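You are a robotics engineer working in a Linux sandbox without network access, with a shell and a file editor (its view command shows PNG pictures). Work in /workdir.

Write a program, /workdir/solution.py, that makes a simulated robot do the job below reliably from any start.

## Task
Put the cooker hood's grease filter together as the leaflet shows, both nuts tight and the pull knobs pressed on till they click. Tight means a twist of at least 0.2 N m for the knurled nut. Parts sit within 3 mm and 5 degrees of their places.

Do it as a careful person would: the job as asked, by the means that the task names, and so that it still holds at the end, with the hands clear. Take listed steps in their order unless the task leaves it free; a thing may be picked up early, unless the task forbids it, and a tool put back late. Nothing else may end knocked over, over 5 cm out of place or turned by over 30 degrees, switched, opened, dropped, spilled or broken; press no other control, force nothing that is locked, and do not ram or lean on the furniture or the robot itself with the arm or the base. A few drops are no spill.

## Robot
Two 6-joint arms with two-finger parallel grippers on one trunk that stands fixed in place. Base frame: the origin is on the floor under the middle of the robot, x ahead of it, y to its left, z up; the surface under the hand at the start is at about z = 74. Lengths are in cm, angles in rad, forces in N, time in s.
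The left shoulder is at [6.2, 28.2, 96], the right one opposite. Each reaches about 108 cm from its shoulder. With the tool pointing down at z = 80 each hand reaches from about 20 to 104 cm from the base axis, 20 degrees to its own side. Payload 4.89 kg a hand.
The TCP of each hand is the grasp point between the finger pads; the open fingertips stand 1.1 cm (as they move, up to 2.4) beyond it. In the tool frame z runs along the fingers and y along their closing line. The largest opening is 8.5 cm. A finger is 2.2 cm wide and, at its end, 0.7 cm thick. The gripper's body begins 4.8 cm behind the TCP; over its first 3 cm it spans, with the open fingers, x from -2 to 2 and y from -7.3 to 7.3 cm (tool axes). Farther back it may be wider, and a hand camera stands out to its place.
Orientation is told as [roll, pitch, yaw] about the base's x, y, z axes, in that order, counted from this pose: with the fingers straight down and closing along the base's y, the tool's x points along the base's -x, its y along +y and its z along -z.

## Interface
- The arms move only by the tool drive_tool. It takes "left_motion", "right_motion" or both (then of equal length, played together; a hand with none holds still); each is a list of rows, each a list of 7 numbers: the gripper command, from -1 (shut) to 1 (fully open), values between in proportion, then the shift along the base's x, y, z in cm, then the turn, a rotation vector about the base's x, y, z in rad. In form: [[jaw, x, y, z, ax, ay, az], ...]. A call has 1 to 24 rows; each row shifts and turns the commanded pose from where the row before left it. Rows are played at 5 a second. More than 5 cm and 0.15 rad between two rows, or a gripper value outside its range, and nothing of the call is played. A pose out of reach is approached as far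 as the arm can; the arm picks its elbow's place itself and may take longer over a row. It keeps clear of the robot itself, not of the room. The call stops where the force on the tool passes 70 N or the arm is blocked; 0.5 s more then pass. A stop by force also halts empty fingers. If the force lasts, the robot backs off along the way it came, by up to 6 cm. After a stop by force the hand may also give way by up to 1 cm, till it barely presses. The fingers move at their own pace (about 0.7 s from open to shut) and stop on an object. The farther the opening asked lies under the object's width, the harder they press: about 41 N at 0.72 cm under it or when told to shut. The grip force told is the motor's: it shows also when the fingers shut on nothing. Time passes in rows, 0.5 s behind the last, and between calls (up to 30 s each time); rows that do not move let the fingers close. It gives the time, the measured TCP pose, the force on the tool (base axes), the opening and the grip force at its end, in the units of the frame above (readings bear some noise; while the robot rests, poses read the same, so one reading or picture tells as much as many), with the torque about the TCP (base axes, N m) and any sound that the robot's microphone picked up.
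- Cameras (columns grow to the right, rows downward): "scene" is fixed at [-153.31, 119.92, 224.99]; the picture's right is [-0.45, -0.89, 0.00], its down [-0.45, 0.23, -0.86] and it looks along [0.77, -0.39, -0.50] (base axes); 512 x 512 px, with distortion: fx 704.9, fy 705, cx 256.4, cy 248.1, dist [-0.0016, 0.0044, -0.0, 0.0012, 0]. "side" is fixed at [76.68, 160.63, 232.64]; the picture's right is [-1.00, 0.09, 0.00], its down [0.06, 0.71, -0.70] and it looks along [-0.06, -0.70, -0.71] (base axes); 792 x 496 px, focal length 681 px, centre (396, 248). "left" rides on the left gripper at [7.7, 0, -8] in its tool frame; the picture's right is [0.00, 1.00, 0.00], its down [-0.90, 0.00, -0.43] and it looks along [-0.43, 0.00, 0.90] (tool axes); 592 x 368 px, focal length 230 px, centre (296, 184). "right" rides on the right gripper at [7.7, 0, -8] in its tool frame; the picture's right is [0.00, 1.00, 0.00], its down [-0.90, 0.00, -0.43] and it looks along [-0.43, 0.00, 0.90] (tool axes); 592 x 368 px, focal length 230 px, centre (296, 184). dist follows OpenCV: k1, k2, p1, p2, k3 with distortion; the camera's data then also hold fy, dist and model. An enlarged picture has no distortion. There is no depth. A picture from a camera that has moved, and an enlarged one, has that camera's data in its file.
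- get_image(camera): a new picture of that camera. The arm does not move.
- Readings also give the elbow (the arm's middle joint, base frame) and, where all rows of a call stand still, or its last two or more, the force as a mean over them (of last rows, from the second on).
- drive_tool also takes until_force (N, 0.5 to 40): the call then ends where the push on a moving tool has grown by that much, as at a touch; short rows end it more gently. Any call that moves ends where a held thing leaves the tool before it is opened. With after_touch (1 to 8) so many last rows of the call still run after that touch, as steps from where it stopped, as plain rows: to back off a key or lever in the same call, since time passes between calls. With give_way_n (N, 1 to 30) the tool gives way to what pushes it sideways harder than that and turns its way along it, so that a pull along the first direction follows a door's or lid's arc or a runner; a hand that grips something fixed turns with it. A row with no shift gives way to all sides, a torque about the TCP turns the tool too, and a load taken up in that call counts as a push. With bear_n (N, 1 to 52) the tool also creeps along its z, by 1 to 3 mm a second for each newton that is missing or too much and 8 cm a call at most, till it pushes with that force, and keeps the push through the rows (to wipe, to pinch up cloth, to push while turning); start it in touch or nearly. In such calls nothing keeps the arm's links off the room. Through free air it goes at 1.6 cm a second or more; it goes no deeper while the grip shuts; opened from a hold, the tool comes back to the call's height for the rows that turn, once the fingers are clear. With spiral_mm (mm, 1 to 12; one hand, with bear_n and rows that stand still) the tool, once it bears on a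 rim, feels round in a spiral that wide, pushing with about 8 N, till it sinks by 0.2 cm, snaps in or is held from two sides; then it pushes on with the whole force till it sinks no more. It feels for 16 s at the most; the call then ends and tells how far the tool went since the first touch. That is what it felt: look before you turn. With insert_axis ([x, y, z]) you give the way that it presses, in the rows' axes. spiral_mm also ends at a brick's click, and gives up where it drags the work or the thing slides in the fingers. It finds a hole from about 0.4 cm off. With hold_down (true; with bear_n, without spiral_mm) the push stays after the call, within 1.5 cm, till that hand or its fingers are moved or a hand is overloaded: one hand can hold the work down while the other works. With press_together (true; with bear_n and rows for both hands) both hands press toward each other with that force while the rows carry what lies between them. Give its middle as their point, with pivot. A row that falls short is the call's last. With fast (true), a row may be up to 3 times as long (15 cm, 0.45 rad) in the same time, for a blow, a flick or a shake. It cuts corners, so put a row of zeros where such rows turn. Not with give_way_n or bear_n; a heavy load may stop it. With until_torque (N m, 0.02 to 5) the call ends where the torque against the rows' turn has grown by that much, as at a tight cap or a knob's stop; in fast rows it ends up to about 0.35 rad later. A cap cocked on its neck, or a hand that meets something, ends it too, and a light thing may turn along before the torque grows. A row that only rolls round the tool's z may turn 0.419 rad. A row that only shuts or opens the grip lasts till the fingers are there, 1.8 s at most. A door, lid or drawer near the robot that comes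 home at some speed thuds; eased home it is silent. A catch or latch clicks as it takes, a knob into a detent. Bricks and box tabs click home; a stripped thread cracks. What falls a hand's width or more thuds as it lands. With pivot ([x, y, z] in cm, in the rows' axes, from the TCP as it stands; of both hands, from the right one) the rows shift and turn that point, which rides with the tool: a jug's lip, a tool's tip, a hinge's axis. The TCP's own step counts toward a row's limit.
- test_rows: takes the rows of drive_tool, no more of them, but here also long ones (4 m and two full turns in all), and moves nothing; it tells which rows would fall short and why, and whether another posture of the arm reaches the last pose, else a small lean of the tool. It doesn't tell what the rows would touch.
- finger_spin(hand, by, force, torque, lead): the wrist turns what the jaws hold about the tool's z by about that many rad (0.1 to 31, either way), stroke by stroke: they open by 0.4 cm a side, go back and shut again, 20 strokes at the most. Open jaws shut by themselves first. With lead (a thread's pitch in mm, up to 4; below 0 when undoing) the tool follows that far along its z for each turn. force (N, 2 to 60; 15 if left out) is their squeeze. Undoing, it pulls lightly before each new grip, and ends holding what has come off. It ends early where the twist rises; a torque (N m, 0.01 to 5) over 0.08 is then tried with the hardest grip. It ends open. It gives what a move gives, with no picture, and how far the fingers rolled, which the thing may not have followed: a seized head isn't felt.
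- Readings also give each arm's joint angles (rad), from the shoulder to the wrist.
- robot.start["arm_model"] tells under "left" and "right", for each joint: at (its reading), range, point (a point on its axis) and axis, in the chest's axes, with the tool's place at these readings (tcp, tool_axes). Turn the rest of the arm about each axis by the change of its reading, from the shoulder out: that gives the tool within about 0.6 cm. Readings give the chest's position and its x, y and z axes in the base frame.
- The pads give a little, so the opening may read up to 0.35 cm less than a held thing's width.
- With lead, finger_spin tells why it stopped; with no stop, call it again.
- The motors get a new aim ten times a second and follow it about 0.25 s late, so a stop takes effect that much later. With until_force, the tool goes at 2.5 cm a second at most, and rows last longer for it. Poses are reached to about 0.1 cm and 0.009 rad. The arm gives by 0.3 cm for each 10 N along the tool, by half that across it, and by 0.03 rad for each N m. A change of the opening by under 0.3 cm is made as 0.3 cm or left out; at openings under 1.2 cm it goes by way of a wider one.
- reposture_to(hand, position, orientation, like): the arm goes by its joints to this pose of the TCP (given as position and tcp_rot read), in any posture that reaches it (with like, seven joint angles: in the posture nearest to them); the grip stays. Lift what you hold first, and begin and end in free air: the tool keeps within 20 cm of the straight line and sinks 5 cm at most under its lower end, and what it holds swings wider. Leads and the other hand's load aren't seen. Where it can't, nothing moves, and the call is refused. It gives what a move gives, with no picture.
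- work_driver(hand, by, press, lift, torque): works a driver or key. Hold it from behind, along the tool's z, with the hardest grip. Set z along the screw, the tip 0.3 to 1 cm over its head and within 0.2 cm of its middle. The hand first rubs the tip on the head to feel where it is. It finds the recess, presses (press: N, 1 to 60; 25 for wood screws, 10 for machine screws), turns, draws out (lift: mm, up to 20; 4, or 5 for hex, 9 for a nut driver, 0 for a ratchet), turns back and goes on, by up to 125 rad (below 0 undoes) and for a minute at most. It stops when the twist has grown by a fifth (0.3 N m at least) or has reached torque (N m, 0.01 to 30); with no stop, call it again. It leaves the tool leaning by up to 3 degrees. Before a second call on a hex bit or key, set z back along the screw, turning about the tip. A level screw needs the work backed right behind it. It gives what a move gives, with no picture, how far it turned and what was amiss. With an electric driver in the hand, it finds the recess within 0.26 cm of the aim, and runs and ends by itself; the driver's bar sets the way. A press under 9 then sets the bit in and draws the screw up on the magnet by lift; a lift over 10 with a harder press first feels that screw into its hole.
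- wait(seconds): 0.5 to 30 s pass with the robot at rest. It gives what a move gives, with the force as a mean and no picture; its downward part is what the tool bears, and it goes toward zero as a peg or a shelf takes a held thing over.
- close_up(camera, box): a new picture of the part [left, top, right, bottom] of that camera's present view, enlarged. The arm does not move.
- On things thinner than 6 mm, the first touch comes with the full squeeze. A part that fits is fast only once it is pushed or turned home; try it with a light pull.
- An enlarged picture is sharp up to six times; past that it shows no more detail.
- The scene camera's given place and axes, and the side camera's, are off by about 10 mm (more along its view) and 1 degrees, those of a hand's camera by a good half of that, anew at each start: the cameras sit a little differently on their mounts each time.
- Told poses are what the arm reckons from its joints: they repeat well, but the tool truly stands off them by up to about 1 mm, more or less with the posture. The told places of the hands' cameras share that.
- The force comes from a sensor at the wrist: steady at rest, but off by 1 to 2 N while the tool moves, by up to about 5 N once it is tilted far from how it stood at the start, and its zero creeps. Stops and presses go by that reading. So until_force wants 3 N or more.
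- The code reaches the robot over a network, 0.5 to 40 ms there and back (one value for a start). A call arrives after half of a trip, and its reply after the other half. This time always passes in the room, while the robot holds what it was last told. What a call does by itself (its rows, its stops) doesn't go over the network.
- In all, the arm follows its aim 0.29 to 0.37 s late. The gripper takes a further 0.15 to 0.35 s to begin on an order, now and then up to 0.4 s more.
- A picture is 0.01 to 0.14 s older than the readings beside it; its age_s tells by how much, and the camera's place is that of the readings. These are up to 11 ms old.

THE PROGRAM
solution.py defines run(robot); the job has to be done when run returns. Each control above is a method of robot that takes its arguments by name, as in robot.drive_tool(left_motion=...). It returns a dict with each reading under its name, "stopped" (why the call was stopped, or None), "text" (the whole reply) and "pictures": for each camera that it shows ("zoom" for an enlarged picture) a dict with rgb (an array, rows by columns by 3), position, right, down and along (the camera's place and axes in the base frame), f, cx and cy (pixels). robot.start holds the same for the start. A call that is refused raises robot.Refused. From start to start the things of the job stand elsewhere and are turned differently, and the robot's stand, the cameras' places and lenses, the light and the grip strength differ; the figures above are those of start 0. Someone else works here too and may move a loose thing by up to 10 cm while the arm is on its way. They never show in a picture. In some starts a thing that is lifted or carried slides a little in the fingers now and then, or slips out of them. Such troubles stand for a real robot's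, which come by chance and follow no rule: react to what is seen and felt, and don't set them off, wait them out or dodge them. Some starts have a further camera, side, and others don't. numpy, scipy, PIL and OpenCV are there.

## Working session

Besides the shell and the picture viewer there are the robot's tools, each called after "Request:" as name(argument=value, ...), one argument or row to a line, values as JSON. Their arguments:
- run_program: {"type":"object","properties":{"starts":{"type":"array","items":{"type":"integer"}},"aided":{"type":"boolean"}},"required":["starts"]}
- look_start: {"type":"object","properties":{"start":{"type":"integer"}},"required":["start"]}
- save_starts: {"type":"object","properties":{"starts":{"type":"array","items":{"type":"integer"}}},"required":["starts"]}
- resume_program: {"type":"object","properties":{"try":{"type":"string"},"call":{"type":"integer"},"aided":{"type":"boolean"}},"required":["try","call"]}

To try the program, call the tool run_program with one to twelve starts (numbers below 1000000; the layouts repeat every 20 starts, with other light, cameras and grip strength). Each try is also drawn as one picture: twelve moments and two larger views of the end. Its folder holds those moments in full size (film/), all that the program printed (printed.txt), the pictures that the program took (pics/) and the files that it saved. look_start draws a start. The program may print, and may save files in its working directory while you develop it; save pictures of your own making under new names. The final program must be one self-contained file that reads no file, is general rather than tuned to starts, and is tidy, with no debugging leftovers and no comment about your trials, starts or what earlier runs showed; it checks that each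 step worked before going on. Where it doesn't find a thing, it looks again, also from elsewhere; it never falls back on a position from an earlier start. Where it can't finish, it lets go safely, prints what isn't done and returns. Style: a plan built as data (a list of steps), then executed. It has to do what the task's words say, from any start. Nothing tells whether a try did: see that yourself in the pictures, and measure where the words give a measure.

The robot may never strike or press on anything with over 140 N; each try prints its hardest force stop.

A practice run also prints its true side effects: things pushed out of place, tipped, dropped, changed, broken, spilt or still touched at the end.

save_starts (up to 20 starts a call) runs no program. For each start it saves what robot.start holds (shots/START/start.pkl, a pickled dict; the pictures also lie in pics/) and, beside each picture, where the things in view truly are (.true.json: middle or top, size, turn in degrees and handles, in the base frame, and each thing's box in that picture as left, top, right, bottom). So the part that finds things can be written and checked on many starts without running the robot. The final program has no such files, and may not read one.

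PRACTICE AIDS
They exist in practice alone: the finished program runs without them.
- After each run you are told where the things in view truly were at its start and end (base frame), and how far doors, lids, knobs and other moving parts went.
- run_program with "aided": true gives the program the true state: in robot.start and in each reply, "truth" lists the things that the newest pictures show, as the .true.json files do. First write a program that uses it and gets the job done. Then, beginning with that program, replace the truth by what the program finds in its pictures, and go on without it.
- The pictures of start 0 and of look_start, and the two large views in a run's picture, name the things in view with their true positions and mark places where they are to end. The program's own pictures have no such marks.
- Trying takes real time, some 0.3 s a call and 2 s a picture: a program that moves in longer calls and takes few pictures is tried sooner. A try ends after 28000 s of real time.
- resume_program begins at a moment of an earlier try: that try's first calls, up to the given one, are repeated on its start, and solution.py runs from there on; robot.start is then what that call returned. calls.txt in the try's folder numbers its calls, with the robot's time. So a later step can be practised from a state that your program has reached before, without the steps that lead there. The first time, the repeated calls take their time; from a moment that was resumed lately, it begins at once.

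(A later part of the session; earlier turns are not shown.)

```bash
cd /workdir; ls; wc -l src/*; diff -r tmp/src_v6 src
```

```text
bench.py
build.py
dev.txt
devlib.py
dump.py
explib.py
hook.py
lg.sh
m1.py
m2.py
m3.py
m4.py
measure.py
mkcases.py
mksurveys.py
mont.py
neg.py
piclib.py
pics
refit.py
rep.py
runs
sheet.py
shots
show.py
solution.py
src
start0
stats.py
t1.py
t10.py
t11.py
t12.py
t13.py
t14.py
t15.py
t16.py
t17.py
t18.py
t19.py
t2.py
t20.py
t21.py
t22.py
t3.py
t4.py
t5.py
t6.py
t7.py
t8.py
t9.py
tmp
unused.py
  244 src/a_geometry.py
  475 src/b_vision.py
  216 src/c_arms.py
  635 src/d_job.py
 1570 total
diff -r tmp/src_v6/c_arms.py src/c_arms.py
172c172
<     """The most upright pose in which a hand with this grip can stand the part on the floor z = 0."""
---
>     """The most upright pose, if any, in which a hand with this grip can stand the part on z = 0."""
175a176,177
>     if not clear.any():
>         return None
177c179
<     part = parts[np.argmin(np.where(clear, cost, 9))]
---
>     part = parts[np.argmin(np.where(clear, cost, np.inf))]
208c210,213
<             askew = max(awkwardness(kind, stance(kind, grip, width)), 0.1)
---
>             standing = stance(kind, grip, width)
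>             if standing is None:
>                 continue
>             askew = max(awkwardness(kind, standing), 0.1)
diff -r tmp/src_v6/d_job.py src/d_job.py
249c249
<         """Go to a pose over the parts, round the leaflet if it is in the way."""
---
>         """Go over the parts, round the leaflet if it is in the way, and slowly down to a pose."""
258a259,260
>         if hand_lowest(target, hand.gap) < hand.table + 0.5:
>             raise OutOfReach("the table is in the way")
262a265
>         descent = [raised(target, height) for height in np.arange(end[2, 3] - target[2, 3] - 1, 0, -1.0)]
268c271
<                 hand.move(*path, target, stride=3.5)
---
>                 hand.move(*path, *descent, target, stride=3.5)
408c411,414
<         for at, fallen in itertools.islice(self.spots(hand, stance(kind, hand.grip, hand.gap)), 300):
---
>         standing = stance(kind, hand.grip, hand.gap)
>         if standing is None:
>             raise Trouble(f"the {kind.name} cannot be stood on the table with this grip")
>         for at, fallen in itertools.islice(self.spots(hand, standing), 300):
```

```bash
cd /workdir; cat src/c_arms.py
```

```text
# ------------------------------------------------------------------------------------------ hands

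class Hand:
    """One arm with its gripper and camera."""

    def __init__(self, robot, name):
        self.robot, self.name, self.reading = robot, name, robot.start
        self.side = 1 if name == "left" else -1
        self.shoulder = np.array(robot.start["arm_model"][name]["point"][0][:2])
        self.jaw, self.aim = 1.0, self.pose     # what the arm was last told
        self.correction = np.eye(4)     # of the camera's told pose
        self.calibrated = False
        self.table = TABLE              # the table's height as this arm reckons it
        self.holding = None             # the kind of thing in the fingers
        self.grip = None                # its pose in the hand's axes
        self.heard = ""                 # the sounds since it was picked up
        self.parted = {}                # kind: where the last such part left the fingers

    def read(self, what):
        return self.reading[f"{self.name}_{what}"]

    @property
    def pose(self):
        return pose(*self.read("position"), *self.read("tcp_rot"))

    @property
    def gap(self):
        return float(np.clip(self.read("finger_gap"), 0, 8.5))

    def rows(self, targets, stride, turn):
        """Rows that lead through the targets; the wrist turns the way that stays within its range."""
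        here, joints = numbers(self.aim), self.read("joint angles")
        here[5] += 2 * np.pi * round((self.side * (joints[6] - joints[0]) - here[5]) / (2 * np.pi))
        path = [pose(*here)]
        for there in map(numbers, targets):
            change = there - here
            count = int(max(norm(change[:3]) / stride, np.abs(change[3:]).sum() / turn)) + 1
            path += [pose(*(here + change * (i + 1) / count)) for i in range(count)]
            here = there
        return [[self.jaw, *(b[:3, 3] - a[:3, 3]).tolist(),
                 *Rotation.from_matrix(b[:3, :3] @ a[:3, :3].T).as_rotvec().tolist()]
                for a, b in zip(path, path[1:])]

    def still(self, count):
        return [[self.jaw, 0, 0, 0, 0, 0, 0]] * count

    def call(self, control, **arguments):
        """Use a control that moves the hand by itself."""
        self.reading = getattr(self.robot, control)(**arguments)
        self.aim = self.pose
        self.heard += str(self.reading.get("heard") or "")
        if self.holding and (self.gap < 0.5 or "left the tool" in str(self.reading["stopped"])):
            raise Trouble(f"the {self.part_with().name} slipped out of the fingers")

    def part_with(self):
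        """Note where the held part leaves the fingers; returns its kind."""
        kind, self.holding = self.holding, None
        self.parted[kind] = placed(self.pose @ self.grip, kind.middle)
        return kind

    def play(self, rows, **options):
        """Play rows; returns why they were stopped, if they were."""
        for first in range(0, len(rows), 24):
            aim, batch = self.aim.copy(), rows[first:first + 24]
            for row in batch:
                aim[:3, 3] += row[1:4]
                aim[:3, :3] = Rotation.from_rotvec(row[4:]).as_matrix() @ aim[:3, :3]
            self.call("drive_tool", **{f"{self.name}_motion": batch}, **options)
            if self.reading["stopped"]:
                return self.reading["stopped"]
            miss = numbers(inverse(aim) @ self.pose)
            if norm(miss[:3]) < 0.3 and norm(miss[3:]) < 0.03:
                self.aim = aim @ pose(*(miss * (0.2 if len(batch) > 2 else 0)))
        return None

    def reaches(self, *targets):
        """Whether the arm can go through these poses, with a little reach to spare."""
        outward = [(at[:2, 3] - self.shoulder) / norm(at[:2, 3] - self.shoulder) for at in targets]
        rows = self.rows([pose(*out) @ at for out, at in zip(outward, targets)], 100.0, 2.0)
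        return "short" not in self.robot.test_rows(**{f"{self.name}_motion": rows})["text"]

    def move(self, *targets, stride=4.0):
        """Go through the poses in free air."""
        for path in (targets, targets[-1:]):
            stopped = self.play(self.rows(path, stride, 0.13) + self.still(1))
            if stopped:
                raise Trouble(f"the {self.name} hand was {stopped}")
            if norm(self.pose[:3, 3] - targets[-1][:3, 3]) < 0.4:
                return
        raise OutOfReach(f"the {self.name} hand does not reach so far")

    def settle(self, target):
        """The arm goes in steps of a millimetre: find the one nearest to a pose along the hand's x."""
        self.move(target, stride=1.5)
        tried, aim = [], self.aim
        for nudge in ((0.04, 0.04), (-0.04, -0.04), (-0.04, 0.04), (0.04, -0.04), None):
            tried.append((abs(numbers(inverse(target) @ self.pose)[0]), self.aim))
            if tried[-1][0] < 0.03:
                return
            self.move(aim @ pose(*nudge) if nudge else min(tried, key=lambda one: one[0])[1])

    def feel(self, target, stride=0.2, force=4.0):
        """Go towards a pose till the hand meets something; returns whether it did."""
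        return bool(self.play(self.rows([target], stride, 0.03), until_force=force))

    def open_to(self, gap):
        self.jaw = float(np.clip(gap / 4.25 - 1, -1, 1))
        self.play(self.still(5))

    def look(self):
        picture = self.robot.get_image(camera=self.name)["pictures"][self.name]
        return View(picture, self.correction, self.pose, self.gap)

    def look_closely(self, points):
        """The whole picture, and an enlarged one of the part of it that shows the points."""
        wide = self.look()
        pixels = wide.project(points)[0].clip(0, wide.size)
        low, high = pixels.min(axis=0), pixels.max(axis=0)
        half = wide.size / 2 * np.clip(((high - low + 16) / wide.size).max(), 1 / 5, 1 / 1.2)
        middle = np.clip((low + high) / 2, half, wide.size - half)
        corners = [int(value) for value in (*(middle - half), *(middle + half))]
        picture = self.robot.close_up(camera=self.name, box=corners)["pictures"]["zoom"]
        return [wide, View(picture, self.correction, self.pose, self.gap)]


# ------------------------------------------------------------------------------------------ grips

LEANS = np.array([pose(roll=roll, pitch=pitch) for roll in np.arange(-0.9, 0.91, 0.1)
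                  for pitch in np.arange(-1.3, 1.31, 0.1)])
HEIGHTS = (0.3, 0.7, 1.0, 1.3, 1.6)     # of the pads' middle over a part's middle


def hand_bodies(at, gap):
    return [(gripper_shape(round(gap, 1)), at), (CAMERA_CASE, at)]


def room(bodies, obstacles):
    """The least clearance between two lists of (shape, pose)."""
    least = np.inf
    for (one, here), (other, there) in itertools.product(bodies, obstacles):
        between = inverse(here) @ there
        if norm(between[:3, 3]) < one.radius + other.radius:
            least = min(least, one.clearance(placed(between, other.points)),
                        other.clearance(placed(inverse(between), one.extent)))
    return least


def lowest(shape, at):
    """The height of a shape's lowest point, for one pose or many."""
    return (at[..., 2, :3] @ shape.extent.T).min(axis=-1) + at[..., 2, 3]


def hand_lowest(at, gap):
    """How low a hand reaches; the wrist's joints count as lower by the height of the parts they pass."""
    wrist = at[..., 2, 3] + 24 * np.cos(tilt(at)) - 10 * np.sin(tilt(at)) - 11.5
    return np.min([wrist] + [lowest(*body) for body in hand_bodies(at, gap)], axis=0)


def plain_grip(kind, shift):
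    """Where an upright part sits in an upright hand that holds it that far from its middle."""
    return pose(x=shift, z=-fingertip(kind.width) - kind.pinch)


def awkwardness(kind, part):
    """How far a part is from lying flat; a long one should rather roll over than fall from one end."""
    return tilt(part) + 0.07 * (kind.length - kind.width) * np.abs(part[..., 2, 0])


def stance(kind, grip, width):
    """The most upright pose, if any, in which a hand with this grip can stand the part on z = 0."""
    leans = np.concatenate([LEANS, [pose(0, 0, 0, *numbers(inverse(grip))[3:5])]])
    parts = leans @ grip
    clear = hand_lowest(leans, width + 1.0) > lowest(kind.shape, parts) + 0.05
    if not clear.any():
        return None
    cost = awkwardness(kind, parts) + 0.1 * tilt(leans) * (tilt(parts) > 0.01)
    part = parts[np.argmin(np.where(clear, cost, np.inf))]
    return pose(*-placed(part, kind.middle)[:2], -lowest(kind.shape, part)) @ part


def closing_lines(kind, part):
    """(direction in the part's axes, width, half the height of the faces) for ways to pinch a part."""
    if kind.round:
        turns = np.arctan2(part[2, 0], -part[2, 1]) + np.arange(12) * np.pi / 6
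        return [((np.cos(turn), np.sin(turn), 0), kind.width, 0.55 * abs(part[2, 2])) for turn in turns]
    return ([((0, side, 0), kind.width, kind.thickness / 2) for side in (-1, 1)]
            + [((0, 0, side), kind.thickness, kind.width / 2) for side in (-1, 1)])


def leaning_grips(kind, part, tries):
    """(grip, width) for a part that lies anyhow; first those with which it can be set most upright.

    The more tries went before, the more the order is shuffled.
    """
    span, random, grips = min(kind.length / 2 - 1.5, 7.0), np.random.default_rng(tries), []
    shifts = ([(0, aside) for aside in (-0.55, 0, 0.55)] if kind.round
              else [(span * i / 2, 0) for i in range(-2, 3)])
    for line, width, half in closing_lines(kind, part):
        across = part[:3, :3] @ line
        roll, yaw = np.arcsin(np.clip(across[2], -1, 1)), np.arctan2(-across[0], across[1])
        if abs(roll) > 0.8 or abs(yaw) > 2.5:
            continue
        heights = [height for height in HEIGHTS if height < half + 0.85]
        for (along, aside), height, pitch in itertools.product(shifts, heights, np.arange(-4, 5) / 5):
            middle = pose(*placed(part, kind.middle + (along, 0, 0)), roll, 0, yaw)
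            pads = middle @ pose(aside, 0, height, pitch=pitch)
            grip = inverse(pads @ pose(z=fingertip(width) - 1.1)) @ part
            standing = stance(kind, grip, width)
            if standing is None:
                continue
            askew = max(awkwardness(kind, standing), 0.1)
            cost = 3 * askew + tilt(pads) + height / 2 + abs(along) / 20 + abs(aside) + abs(yaw) / 5
            grips.append((cost + random.normal(0, 0.1 * max(tries - 1, 0)), grip, width))
    return [(grip, width) for _, grip, width in sorted(grips, key=lambda grip: grip[0])]
```

```bash
cd /workdir; sed -n 1,330p src/d_job.py
```

```text
# ------------------------------------------------------------------------------------------- plan

@dataclass(frozen=True, eq=False)
class Step:
    name: str
    kind: Kind
    seat: np.ndarray                    # the part's final pose in the frame's axes
    gate: float                         # height over the table at which it first meets its guides
    finish: str = "lay_in"              # the Job method that makes it fast and checks it
    shift: float = 0.0                  # grip that far from its middle, to keep clear of the studs
    adds: bool = True                   # whether it adds a part or goes back to one that is in


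def make_plan():
    """The leaflet's steps in their order. The nuts go down evenly, or the bar would rock."""
    plan = [Step(f"trough at {y:+d}", TROUGH, pose(y=y, z=0.4), 2.3, shift=3.2 * (abs(y) == 10))
            for y in (10, 6, 2, -2, -6, -10)]
    plan += [Step(f"baffle at {y:+d}", BAFFLE, pose(y=y, z=1.1), 2.3) for y in (-8, -4, 0, 4, 8)]
    plan += [Step("clamp bar", BAR, pose(z=2.5, yaw=np.pi / 2), STUD_TOP)]
    first, second = (pose(y=y, z=3.5) for y in (-STUD_Y, STUD_Y))
    plan += [Step("first nut on", NUT, first, STUD_TOP, "run_down"),
             Step("second nut tight", NUT, second, STUD_TOP, "screw_tight"),
             Step("first nut tight", NUT, first, STUD_TOP, "screw_tight", adds=False)]
    plan += [Step(f"knob at {y:+.0f}", KNOB, pose(y=y, z=3.5), 2.5 + PIN_TOP, "press_home")
             for y in (-PIN_X, PIN_X)]
    return plan


# -------------------------------------------------------------------------------------------- job

LOOKOUT = 32.0                          # height over the table for surveys; clears the leaflet
LOOKOUTS = [[(48, 30), (66, 30), (82, 30)], [(42, 8), (62, 8), (78, 12), (72, 55), (46, 55)]]
VIEWPOINTS = [(-1.2, 0.45), (-1.2, 0.85), (0.0, 0.85), (0.0, 0.45), (0.0, 0.15), (1.0, 0.5),
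              (0.5, 0.85), (0.0, 1.1), (-0.6, 1.0), (-0.6, 0.65)]       # yaw and lean; six are used
CARRY = 6.5                             # height of a carried part over the table; clears the studs
SNUG, TIGHT = 0.12, 0.26                # N m: a nut is down; it is tight, with a margin
ATTEMPTS = 6


class Job:
    def __init__(self, robot, plan):
        self.robot, self.plan = robot, plan
        self.hands = [Hand(robot, "left"), Hand(robot, "right")]
        self.top = self.frame = self.leaflet = None
        self.loose = []                 # (kind, pose) of the parts that are still to go in
        self.done = []
        self.tries = 0                  # at putting parts right since the last step was done

    # ---- what is where

    @property
    def table(self):
        return np.mean([hand.table for hand in self.hands])

    def assembled(self):
        parts = [(step.kind.shape, self.frame @ step.seat) for step in self.done if step.adds]
        return [(FRAME.shape, self.frame)] + parts

    def obstacles(self, but=None):
        return ([(LEAFLET.shape, self.leaflet)] + self.assembled()
                + [(kind.shape, at) for kind, at in self.loose if at is not but])

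    def missing(self):
        """The kinds of the parts whose places are not known, the longest first."""
        wanted = [step.kind for step in self.plan if step.adds and step not in self.done]
        for kind, _ in self.loose:
            wanted.remove(kind)
        return sorted(wanted, key=lambda kind: -kind.length)

    def forget(self, part):
        self.loose = [(kind, at) for kind, at in self.loose if at is not part]

    def nearest_hands(self, *poses):
        return sorted(self.hands, key=lambda hand: max(norm(at[:2, 3] - hand.shoulder) for at in poses))

    def lies_ready(self, kind, at):
        """Whether a part lies the right way up on the bare table."""
        return (tilt(at) < 0.1 and abs(at[2, 3] - self.frame[2, 3]) < 0.4
                and not covers(FRAME, self.frame, placed(at, kind.shape.points)).any())

    def sits_in(self, step, at):
        """Whether a part lies on the step's seat or, if it is a round one, is threaded over it."""
        x, y, z, roll, pitch, yaw = numbers(inverse(self.frame @ step.seat) @ at)
        if step.kind.round:
            return np.hypot(x, y) < 0.3 and np.hypot(roll, pitch) < 0.25 and z < step.gate - 3.7
        ends = step.kind.length / 2 * np.abs([pitch, np.sin(yaw)])
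        return max(abs(x), abs(y) + ends[1], abs(z) + ends[0], 2.5 * abs(roll)) < 0.3

    # ---- looking

    def lookouts(self):
        """Pictures of the table from above; each further batch adds some from other places."""
        views = []
        for stations in LOOKOUTS:
            for hand in self.hands:
                self.use(hand)
                self.rise(hand, LOOKOUT)
                for x, y in stations:
                    station = pose(x, hand.side * y, hand.table + LOOKOUT)
                    if hand.reaches(station):
                        hand.move(station)
                        views.append((hand, hand.look()))
            yield views

    def survey(self):
        """Find the frame, the leaflet and the parts as they are laid out."""
        for taken in self.lookouts():
            views = [view for _, view in taken]
            self.frame = next(iter(find(views, FRAME, self.table)), None)
            if self.frame is None:
                continue
            for hand in self.hands:
                if not hand.calibrated:
                    self.calibrate(hand)
            for hand, view in taken:
                view.correct(hand.correction)
            self.map_table(views)
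            if self.leaflet is None:
                continue
            self.loose = []
            for kind in dict.fromkeys(self.missing()):
                known = [(FRAME, self.frame), (LEAFLET, self.leaflet)] + self.loose
                found = find(views, kind, self.table, known)
                self.loose += [(kind, at) for at in found[:self.missing().count(kind)]]
            if not self.missing():
                break
        if self.frame is None or self.leaflet is None:
            raise Trouble("the frame or the leaflet is not in sight")
        self.seek(views)

    def map_table(self, views):
        self.top = TableTop(views, self.table)
        leaflet = find_leaflet(views, self.top)
        if leaflet is not None:
            self.leaflet = leaflet

    def look_around(self, hand, centre, half_length, half_width):
        """Enlarged pictures of a place from several sides."""
        self.use(hand)
        self.rise(hand, 20)
        hand.open_to(8.5)
        mount = inverse(hand.pose) @ hand.look().told
        slant = np.arcsin(mount[0, 2])
        rim = centre + [(x * half_length, y * half_width, 0) for x in (-1, 1) for y in (-1, 1)]
        views = []
        for yaw, lean in VIEWPOINTS:
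            if len(views) == 6:
                break
            target = pose(*centre, pitch=slant - lean, yaw=hand.side * yaw)
            target = target @ pose(*(-mount[:3, 3] - 27 * mount[:3, 2])) @ pose(x=1.0)
            clear = self.leaflet is None or room(hand_bodies(target, 8.5), self.obstacles()[:1]) > 2.5
            if clear and hand.reaches(target):
                with suppress(OutOfReach):
                    if self.leaflet is None:
                        hand.move(target)
                    else:
                        self.travel(hand, target)
                    views.append(hand.look_closely(rim)[1])
        return views

    def calibrate(self, hand):
        """Learn from views of the frame how the hand's camera truly sits."""
        views = self.look_around(hand, self.frame[:3, 3], 11.0, 16.5)
        correction, frame, worst = calibrate(views, self.frame)
        if len(views) < 3 or worst > 0.3:
            raise Trouble(f"the {hand.name} camera's views of the frame do not agree")
        hand.correction, hand.table, hand.calibrated = correction, frame[2, 3], True
        self.frame = frame

    def locate_frame(self, hand, views, blockers):
        """Refresh the frame's pose from a hand's pictures; returns whether they show it there."""
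        x, y, _, _, _, yaw = numbers(self.frame)
        frame, support = fit(views, FRAME.shape, pose(x, y, hand.table, yaw=yaw),
                             lying_spans(FRAME, 0.5), (0, 0, 0.05, 0, 0, 0),
                             blockers + self.assembled()[1:])
        if support > 0.25:
            self.frame = frame
        return support > 0.25

    def examine(self, kind, place):
        """Look closely for a part that lies anyhow near a place; returns whether it is there."""
        centre, size = pose(*place[:2], self.table + 1.5), min(kind.length / 2 + NEAR, 14)
        hand = self.nearest_hands(centre)[0]
        views = self.look_around(hand, centre[:3, 3], size, size)
        if len(views) < 2:
            return False
        if distance(centre, self.frame) < 15:
            self.locate_frame(hand, views, [])
        at = Stray(views, kind, self.obstacles(), self.top).pinpoint(place)
        if at is not None:
            self.loose.append((kind, at))
        return at is not None

    def suspects(self, kind, views):
        """Where a part may be: where it left a hand, where the views seem to show it, or in the frame."""
        yield from [hand.parted.pop(kind) for hand in self.hands if kind in hand.parted]
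        stray = Stray(views, kind, self.obstacles(), self.top)
        yield from (placed(at, kind.middle) for at in stray.search(self.top.low, self.top.high, 80000)[:3])
        yield from placed(self.frame, [(0, y, 0) for y in (-10, 0, 10)])

    def seek(self, views):
        """Search for the parts whose places are not known."""
        for kind in self.missing():
            for place in self.suspects(kind, views):
                if self.examine(kind, place):
                    break

    def take_stock(self):
        """After a mishap: free the hands, see what is still where it was, and seek the rest."""
        self.let_go()
        *_, taken = self.lookouts()
        views = [view for _, view in taken]
        if not self.locate_frame(self.hands[0], views, []):
            frames = find(views, FRAME, self.table)
            if not frames:
                raise Trouble("the frame is not in sight")
            self.frame = frames[0]
        self.map_table(views)
        sightings = [(kind, *fit(views, kind.shape, at, lying_spans(kind, 0.4)))
                     for kind, at in self.loose if self.lies_ready(kind, at)]
        self.loose = [(kind, at) for kind, at, support in sightings if support > 0.3]
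        self.seek(views)

    # ---- getting about

    def rise(self, hand, height):
        """Lift a hand to a height over the table; once over the parts, draw the arm in a little."""
        here = hand.pose
        lift = hand.table + height - here[2, 3]
        if lift > 0.3:
            straight = np.clip(hand.table + 10 - here[2, 3], 0, lift)
            inward = (hand.shoulder - here[:2, 3]) * 0.005 * (lift - straight)
            hand.move(raised(here, straight), pose(*inward, lift) @ here, stride=2.5)

    def park(self, hand):
        rest = pose(44, hand.side * 48, hand.table + LOOKOUT)
        if distance(hand.pose, rest) > 1:
            self.rise(hand, LOOKOUT)
            hand.move(rest)

    def use(self, hand):
        for other in self.hands:
            if other is not hand:
                self.park(other)

    def travel(self, hand, target):
        """Go over the parts, round the leaflet if it is in the way, and slowly down to a pose."""
        def bodies(at):
            load = [(hand.holding.shape, at @ hand.grip)] if hand.holding else []
            return hand_bodies(at, hand.gap) + load

        def between(*path):
            stops = [numbers(at) for at in path]
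            return [pose(*(a + share * (b - a))) for a, b in zip(stops, stops[1:])
                    for share in np.linspace(0, 1, 12)]

        if hand_lowest(target, hand.gap) < hand.table + 0.5:
            raise OutOfReach("the table is in the way")
        leaflet, *things = self.obstacles()
        floor = max(placed(at, shape.extent)[:, 2].max() for shape, at in things) + CARRY - STUD_TOP
        hang = max(at[2, 3] - lowest(*body) for at in between(hand.pose, target) for body in bodies(at))
        start, end = (raised(at, max(floor + hang - at[2, 3], 0)) for at in (hand.pose, target))
        descent = [raised(target, height) for height in np.arange(end[2, 3] - target[2, 3] - 1, 0, -1.0)]
        for detour in (0, 5, 10, 16, 24):
            away = pose(*(-detour * self.leaflet[:3, 0]))
            path = [start, away @ start, away @ end, end]
            rooms = [room(bodies(at), [leaflet]) for at in between(*path)]
            if min(rooms) > min(2.0, rooms[0] - 0.3, rooms[-1] - 0.3):
                hand.move(*path, *descent, target, stride=3.5)
                return
        raise OutOfReach("the leaflet is in the way")

    # ---- taking a part

    def opening(self, hand, part, grasp, width):
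        """How far the fingers may open at a grasp; None where they have no room."""
        for opening in (width + 1.6, width + 0.9, width + 0.45):
            if hand_lowest(grasp, opening) > hand.table + 0.1:
                clearance = room(hand_bodies(grasp, opening), self.obstacles(but=part))
                if clearance > min(0.3, (opening - width) / 4):
                    return opening
        return None

    def close_on(self, hand, kind, part, grip, width):
        hand.open_to(0)
        if not width - 0.45 < hand.gap < width + 0.2:
            raise Trouble(f"the fingers did not close on the {kind.name}")
        hand.holding, hand.grip, hand.heard = kind, grip, ""
        self.forget(part)

    def pick(self, hand, kind, part, grasp, grip, opening):
        """Take an upright part from above, looking at it again on the way down."""
        around = [(x, y, kind.top) for x in (-1, 1) for y in (-1, 1)] * np.array(
            [min(kind.length, 16) / 2 + 1, kind.width / 2 + 1, 1])

        def sight(views, reach):
            seen, support = fit(views, kind.shape, at, lying_spans(kind, reach))
            if support < 0.25:
                raise Trouble(f"the {kind.name} is not where it was")
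            return seen

        at = grasp @ grip
        hand.open_to(opening)
        self.travel(hand, raised(grasp, 6.0))
        at = sight([hand.look()], 1.0)
        hand.move(raised(at @ inverse(grip), 4.0))
        if hand.feel(at @ inverse(grip), stride=0.4):
            raise Trouble(f"the fingers met something on the way to the {kind.name}")
        at = sight(hand.look_closely(placed(at, around)), 0.4)
        hand.move(at @ inverse(grip))
        self.close_on(hand, kind, part, grip, kind.width)
        x, _, z, *_ = numbers(inverse(hand.pose) @ at)
        hand.grip = pose(x, 0, z)

    def fetch(self, step, parts):
        """Take one of the parts with a hand that can also put it in; returns that hand, if any can."""
        kind, grip = step.kind, plain_grip(step.kind, step.shift)
        turns = np.arange(0, 2 * np.pi, np.pi / (6 if kind.round else 1))
        for part in parts:
            for hand in self.nearest_hands(part, self.frame @ step.seat):
                x, y, _, _, _, yaw = numbers(part)
                grasps = [pose(x, y, hand.table, yaw=yaw + turn) @ inverse(grip) for turn in turns]
                for grasp in sorted(grasps, key=lambda at: abs(numbers(at)[5])):
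                    opening = abs(numbers(grasp)[5]) < 2.5 and self.opening(hand, part, grasp, kind.width)
                    if opening:
                        self.use(hand)
                        goal = self.goal(step, grip, grasp)
                        if hand.reaches(raised(grasp, 7), grasp, raised(goal, 5), goal):
```

```bash
cd /workdir; sed -n 330,640p src/d_job.py
```

```text
                        if hand.reaches(raised(grasp, 7), grasp, raised(goal, 5), goal):
                            self.pick(hand, kind, part, grasp, grip, opening)
                            return hand
        return None

    def regrip(self, step, part):
        """Take hold of a round part that is threaded over the step's seat; returns the hand."""
        kind, grip = step.kind, plain_grip(step.kind, 0)
        for hand in self.nearest_hands(part):
            self.use(hand)
            grasp = pose(*part[:3, 3], yaw=numbers(self.goal(step, grip, hand.pose))[5]) @ inverse(grip)
            if hand.reaches(raised(grasp, 7), grasp):
                self.pick(hand, kind, part, grasp, grip, kind.width + 1.6)
                return hand
        raise OutOfReach(f"no hand reaches the {kind.name}")

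    def rearrange(self, kind, part):
        """Take a part as it lies and put it on the bare table, as nearly upright as can be."""
        grips = leaning_grips(kind, part, self.tries)
        self.tries += 1
        for hand in self.nearest_hands(part):
            self.use(hand)
            options = ((grip, width, self.opening(hand, part, part @ inverse(grip), width))
                       for grip, width in grips)
            for grip, width, opening in itertools.islice((one for one in options if one[2]), 150):
                grasp = part @ inverse(grip)
                if hand.reaches(raised(grasp, 7), grasp):
                    hand.open_to(opening)
                    self.travel(hand, grasp @ pose(z=4.0))
                    if hand.feel(grasp, stride=0.3):
                        raise Trouble(f"the fingers met something on the way to the {kind.name}")
                    self.close_on(hand, kind, part, grip, width)
                    hand.move(raised(hand.pose, 3.0), stride=0.6)
                    return self.set_down(hand)
        return self.drag(kind, part)

    def drag(self, kind, part):
        """Press the fingertips on a part that they cannot get round, and draw it into the open."""
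        hand, others = self.nearest_hands(part)[0], self.obstacles(but=part)

        def freedom(way):
            moved = [pose(*(step * way)) @ part for step in (1, 2, 3)]
            return (sum(min(room([(kind.shape, at)], others), 2.0) for at in moved)
                    + min(self.top.inside(placed(moved[-1], kind.shape.extent)).min(), 3.0))

        way = max((np.array([np.cos(turn), np.sin(turn)]) for turn in np.arange(12) * np.pi / 6), key=freedom)
        middle, yaw = placed(part, kind.middle), (numbers(part)[5] + np.pi / 2) % np.pi - np.pi / 2
        gap = 1.5 if abs(part[2, 2]) > 0.8 else 0.0     # on a channel's walls, not between them
        touch = pose(*middle[:2], middle[2] + fingertip(gap), yaw=yaw)
        self.use(hand)
        hand.open_to(gap)
        self.travel(hand, raised(touch, 3.0))
        self.forget(part)
        if not hand.feel(raised(touch, -0.3)):
            raise Trouble(f"the {kind.name} is not where it was")
        hand.play(hand.still(5) + hand.rows([pose(*(3 * way)) @ hand.aim], 0.25, 0.1), bear_n=6.0)
        hand.move(raised(hand.pose, 4.5), stride=0.8)
        return middle + (*(3 * way), 0)

    def spots(self, hand, standing):
        """Where on the bare table the held part can be stood, and where it will then fall flat."""
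        kind, rise = hand.holding, standing[2, 0]
        margin = 1.2 if tilt(standing) < 0.15 else 3.0
        slide = np.sign(rise) * kind.length / 2 * (1 - np.sqrt(1 - min(rise ** 2, 1)))
        places = sorted(itertools.product(*map(np.arange, self.top.low, self.top.high, (2.5, 2.5))),
                        key=lambda xy: max(norm(xy - other.shoulder) for other in self.hands))
        for xy, turn in itertools.product(places, (0, 1, -1, -2 * hand.side, 2 * hand.side)):
            at = pose(*xy, hand.table, yaw=turn * np.pi / 4) @ standing
            flat = pose(*xy, hand.table, yaw=np.arctan2(at[1, 0], at[0, 0]))
            fallen = flat @ pose(x=slide)
            if (self.top.inside(placed(fallen, kind.shape.extent)).min() > (9.0 if kind.round else 5.0)
                    and not covers(FRAME, self.frame, fallen[:3, 3])
                    and not covers(LEAFLET, self.leaflet, fallen[:3, 3])
                    and room([(kind.shape, flat), (kind.shape, fallen)], self.obstacles()) > margin
                    and room(hand_bodies(fallen @ inverse(plain_grip(kind, 0)), kind.width + 1.6)
                             + hand_bodies(at @ inverse(hand.grip), hand.gap + 1.0), self.obstacles()) > 1.2):
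                yield at, fallen

    def set_down(self, hand):
        """Put the held part on the bare table; returns about where it is then."""
        kind, tried = hand.holding, []
        standing = stance(kind, hand.grip, hand.gap)
        if standing is None:
            raise Trouble(f"the {kind.name} cannot be stood on the table with this grip")
        for at, fallen in itertools.islice(self.spots(hand, standing), 300):
            target = at @ inverse(hand.grip)
            if all(distance(at, other) > 8 for other in tried) and hand.reaches(raised(target, 7), target):
                self.travel(hand, raised(target, 3.5))
                hand.feel(raised(target, -0.15))
                if hand.pose[2, 3] < target[2, 3] + 0.8:
                    self.release(hand, 1.0)
                    return fallen[:3, 3]
                tried.append(at)
        raise Trouble(f"there is no room to lay the {kind.name} down")

    def put_right(self, kind, part):
        """Make a part lie better, and find it again."""
        if not self.examine(kind, self.rearrange(kind, part)):
            raise Trouble(f"the {kind.name} is not where it was put")

    # ---- putting it in

    def goal(self, step, grip, near):
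        """The hand's pose with the part on its seat."""
        poses = [self.frame @ step.seat @ pose(yaw=turn) @ inverse(grip) for turn in (0, np.pi)]
        return min(poses, key=lambda at: abs(numbers(at)[5] - 0.1 * numbers(near)[5]))

    def look_at_load(self, hand):
        """Pictures of the held part's near end and of what lies below it."""
        kind = hand.holding
        nearest = max(-kind.length / 2, -9.0 - hand.grip[0, 3])
        return hand.look_closely(placed(hand.pose @ hand.grip, [
            (x, y, z) for x in (nearest - 1, min(nearest + 6, kind.length / 2 + 1))
            for y in (-2.5, 2.5) for z in (-2.0, kind.top)]))

    def measure_grip(self, hand):
        """See how the part sits in the fingers now, and the frame below it."""
        kind, views = hand.holding, self.look_at_load(hand)
        held, support = fit(views, kind.shape, hand.pose @ hand.grip,
                            (0.7, 0, 0.7, 0, 0 if kind.round else 0.12, 0),
                            (0, 0.1, 0, 0.01, 0.02, 0 if kind.round else 0.01))
        if support < 0.15:
            raise Trouble(f"the {kind.name} is not seen in the fingers")
        hand.grip = inverse(hand.pose) @ held
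        if not self.locate_frame(hand, views, [(kind.shape, held)]):
            raise Trouble("the frame is not where it was")

    def insert(self, hand, step):
        """Line the held part up over its seat, both as seen by the same camera, and lower it."""
        kind = step.kind

        def over(height, x=0.0):
            return raised(self.goal(step, hand.grip, hand.pose) @ pose(x=x), height - step.seat[2, 3])

        def is_in():
            height = (hand.pose @ hand.grip)[2, 3] - self.frame[2, 3]
            return height < (step.gate - 0.6 if kind.round else step.seat[2, 3] + 0.3)

        for dither in (0.0, 0.0, 0.07, -0.07, 0.14, -0.14):
            self.travel(hand, over(CARRY, -4.0))
            self.measure_grip(hand)
            self.travel(hand, over(step.gate + 0.5))
            self.locate_frame(hand, self.look_at_load(hand), [(kind.shape, hand.pose @ hand.grip)])
            hand.settle(over(step.gate + 0.5, dither))
            above = hand.aim
            below = raised(above, step.seat[2, 3] - step.gate - 1.0)
            touched = hand.feel(below, stride=0.15)
            if kind.round and not is_in():
                touched = hand.feel(below, stride=0.1, force=7.0)
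            if kind.round and not is_in():
                hand.play(hand.still(5), bear_n=10.0, spiral_mm=3.0)
            if touched and is_in():
                return
            hand.move(raised(above, 0.8), stride=1.0)
        raise Trouble(f"the {kind.name} does not go in")

    def release(self, hand, slack=0.4):
        kind = hand.part_with()
        hand.open_to(min(hand.gap, kind.width) + slack)
        hand.move(hand.pose @ pose(z=4.5), stride=0.8)

    def check(self, hand, step):
        """See from the side that the part lies on its seat; look from further places if in doubt."""
        kind = step.kind
        hand.open_to(8.5)
        aside = 0.0 if kind.round or kind is BAR else 7.0
        for x, y in ((-2.0, aside), (-5.0, aside + 4.0), (0.0, aside + 6.0)):
            hand.move(self.frame @ pose(x, step.seat[1, 3] + y * hand.side, 13.0))
            views = hand.look_closely(placed(self.frame @ step.seat, kind.shape.extent))
            self.locate_frame(hand, views, [(kind.shape, self.frame @ step.seat)])
            seat = self.frame @ step.seat
            spans = (0, 0, 0.8, 0, 0 if kind.round else 1 / kind.length, 0)
            at, support = fit(views, kind.shape, seat, spans, blockers=self.assembled())
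            off = norm(placed(at, kind.shape.points) - placed(seat, kind.shape.points), axis=1).max()
            if support > 0.3 and off < 0.4:
                return
        raise Trouble(f"the {kind.name} does not lie on its seat")

    def lay_in(self, hand, step):
        self.release(hand)
        self.check(hand, step)

    def screw(self, hand, twist):
        """Turn a nut down till it resists with a twist; the fingers end open."""
        for _ in range(6):
            hand.call("finger_spin", hand=hand.name, by=31.0, lead=1.0, torque=twist)
            if hand.reading["stopped"]:
                return
        raise Trouble("the nut does not run down")

    def run_down(self, hand, step):
        """Screw a nut down, then ease it so that the bar can settle level under the other one."""
        self.screw(hand, SNUG)
        hand.call("finger_spin", hand=hand.name, by=-5.0, lead=-1.0, torque=1.0)
        self.release(hand, 1.0)
        self.check(hand, step)

    def screw_tight(self, hand, step):
        """Screw a nut down, feel that it bears the twist, and turn on as far as the fingers can."""
        for _ in range(3):
            self.screw(hand, TIGHT)
            hand.open_to(step.kind.width + 1.2)
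            hand.move(pose(*hand.pose[:3, 3], yaw=0.6))
            hand.open_to(0)
            if hand.play(hand.rows([hand.aim @ pose(yaw=-0.6)], 1.0, 0.05), until_torque=TIGHT):
                hand.play(hand.rows([hand.aim @ pose(yaw=-0.8)], 1.0, 0.07))
                self.release(hand, 1.0)
                return self.check(hand, step)
        raise Trouble("the nut does not come tight")

    def press_home(self, hand, step):
        """Let go of the knob and press on its top with the closed fingertips till it clicks."""
        top = hand.pose @ hand.grip @ pose(z=KNOB_TOP + fingertip(0))
        self.release(hand)
        hand.open_to(0)
        for _ in range(3):
            hand.move(pose(*top[:2, 3], top[2, 3] + 0.6, yaw=numbers(hand.pose)[5]), stride=1.0)
            hand.play(hand.still(20), bear_n=52.0)
            hand.move(raised(hand.pose, 4.5), stride=0.8)
            if "snap" in hand.heard or "click" in hand.heard:
                return
        raise Trouble(f"the {step.kind.name} does not click")

    def bring(self, step):
        """Get a part onto the step's seat, after putting right any part that lies askew.

        Returns the hand that holds it there, or None if it has dropped into its place for good.
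        """
        for _ in range(6):
            parts = sorted((at for kind, at in self.loose if kind is step.kind),
                           key=lambda at: distance(at, self.frame))
            seated = [at for at in parts if self.sits_in(step, at)]
            askew = [(kind, at) for kind, at in self.loose
                     if not self.lies_ready(kind, at) and not any(at is one for one in seated)]
            if askew:
                self.put_right(*askew[0])
            elif seated:
                hand = self.regrip(step, seated[0]) if step.kind.round else None
                self.forget(seated[0])
                return hand
            elif not parts:
                raise Trouble(f"no {step.kind.name} is in sight")
            elif hand := self.fetch(step, parts):
                self.insert(hand, step)
                return hand
            else:
                self.put_right(step.kind, parts[0])
        raise Trouble(f"no {step.kind.name} can be brought to its place")

    def perform(self, step):
        hand = self.bring(step) if step.adds else self.regrip(step, self.frame @ step.seat)
        if hand:
            try:
                getattr(self, step.finish)(hand, step)
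            finally:
                if hand.holding:        # what may be fast on the frame must not be carried off
                    self.release(hand)
        self.done.append(step)
        self.tries = 0
        for hand in self.hands:
            hand.parted.pop(step.kind, None)

    def let_go(self):
        """Free the hands without dropping anything."""
        for hand in self.hands:
            if hand.holding:
                try:
                    self.set_down(hand)
                except Trouble as trouble:
                    print(trouble)
            if hand.holding:
                height = lowest(hand.holding.shape, hand.pose @ hand.grip) - hand.table
                hand.feel(raised(hand.pose, -height - 0.5))
                self.release(hand)
            if hand.jaw < -0.9:
                hand.open_to(hand.gap + 1.0)
            self.rise(hand, 12)

    def withdraw(self):
        self.let_go()
        for hand in self.hands:
            self.park(hand)


def persist(robot, name, action, recover):
    """Try an action several times, recovering in between; returns whether it worked."""
    for attempt in range(ATTEMPTS):
        try:
            if attempt:
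                recover()
            action()
            return True
        except (Trouble, robot.Refused) as trouble:
            print(f"{name}: {trouble}")
    return False


def run(robot):
    job = Job(robot, make_plan())
    if persist(robot, "survey", job.survey, job.let_go):
        for step in job.plan:
            if not persist(robot, step.name, lambda: job.perform(step), job.take_stock):
                break
    persist(robot, "withdrawing", job.withdraw, job.let_go)
    left = [step.name for step in job.plan if step not in job.done]
    print("Not done: " + ", ".join(left) if left else "The filter is assembled.")
```

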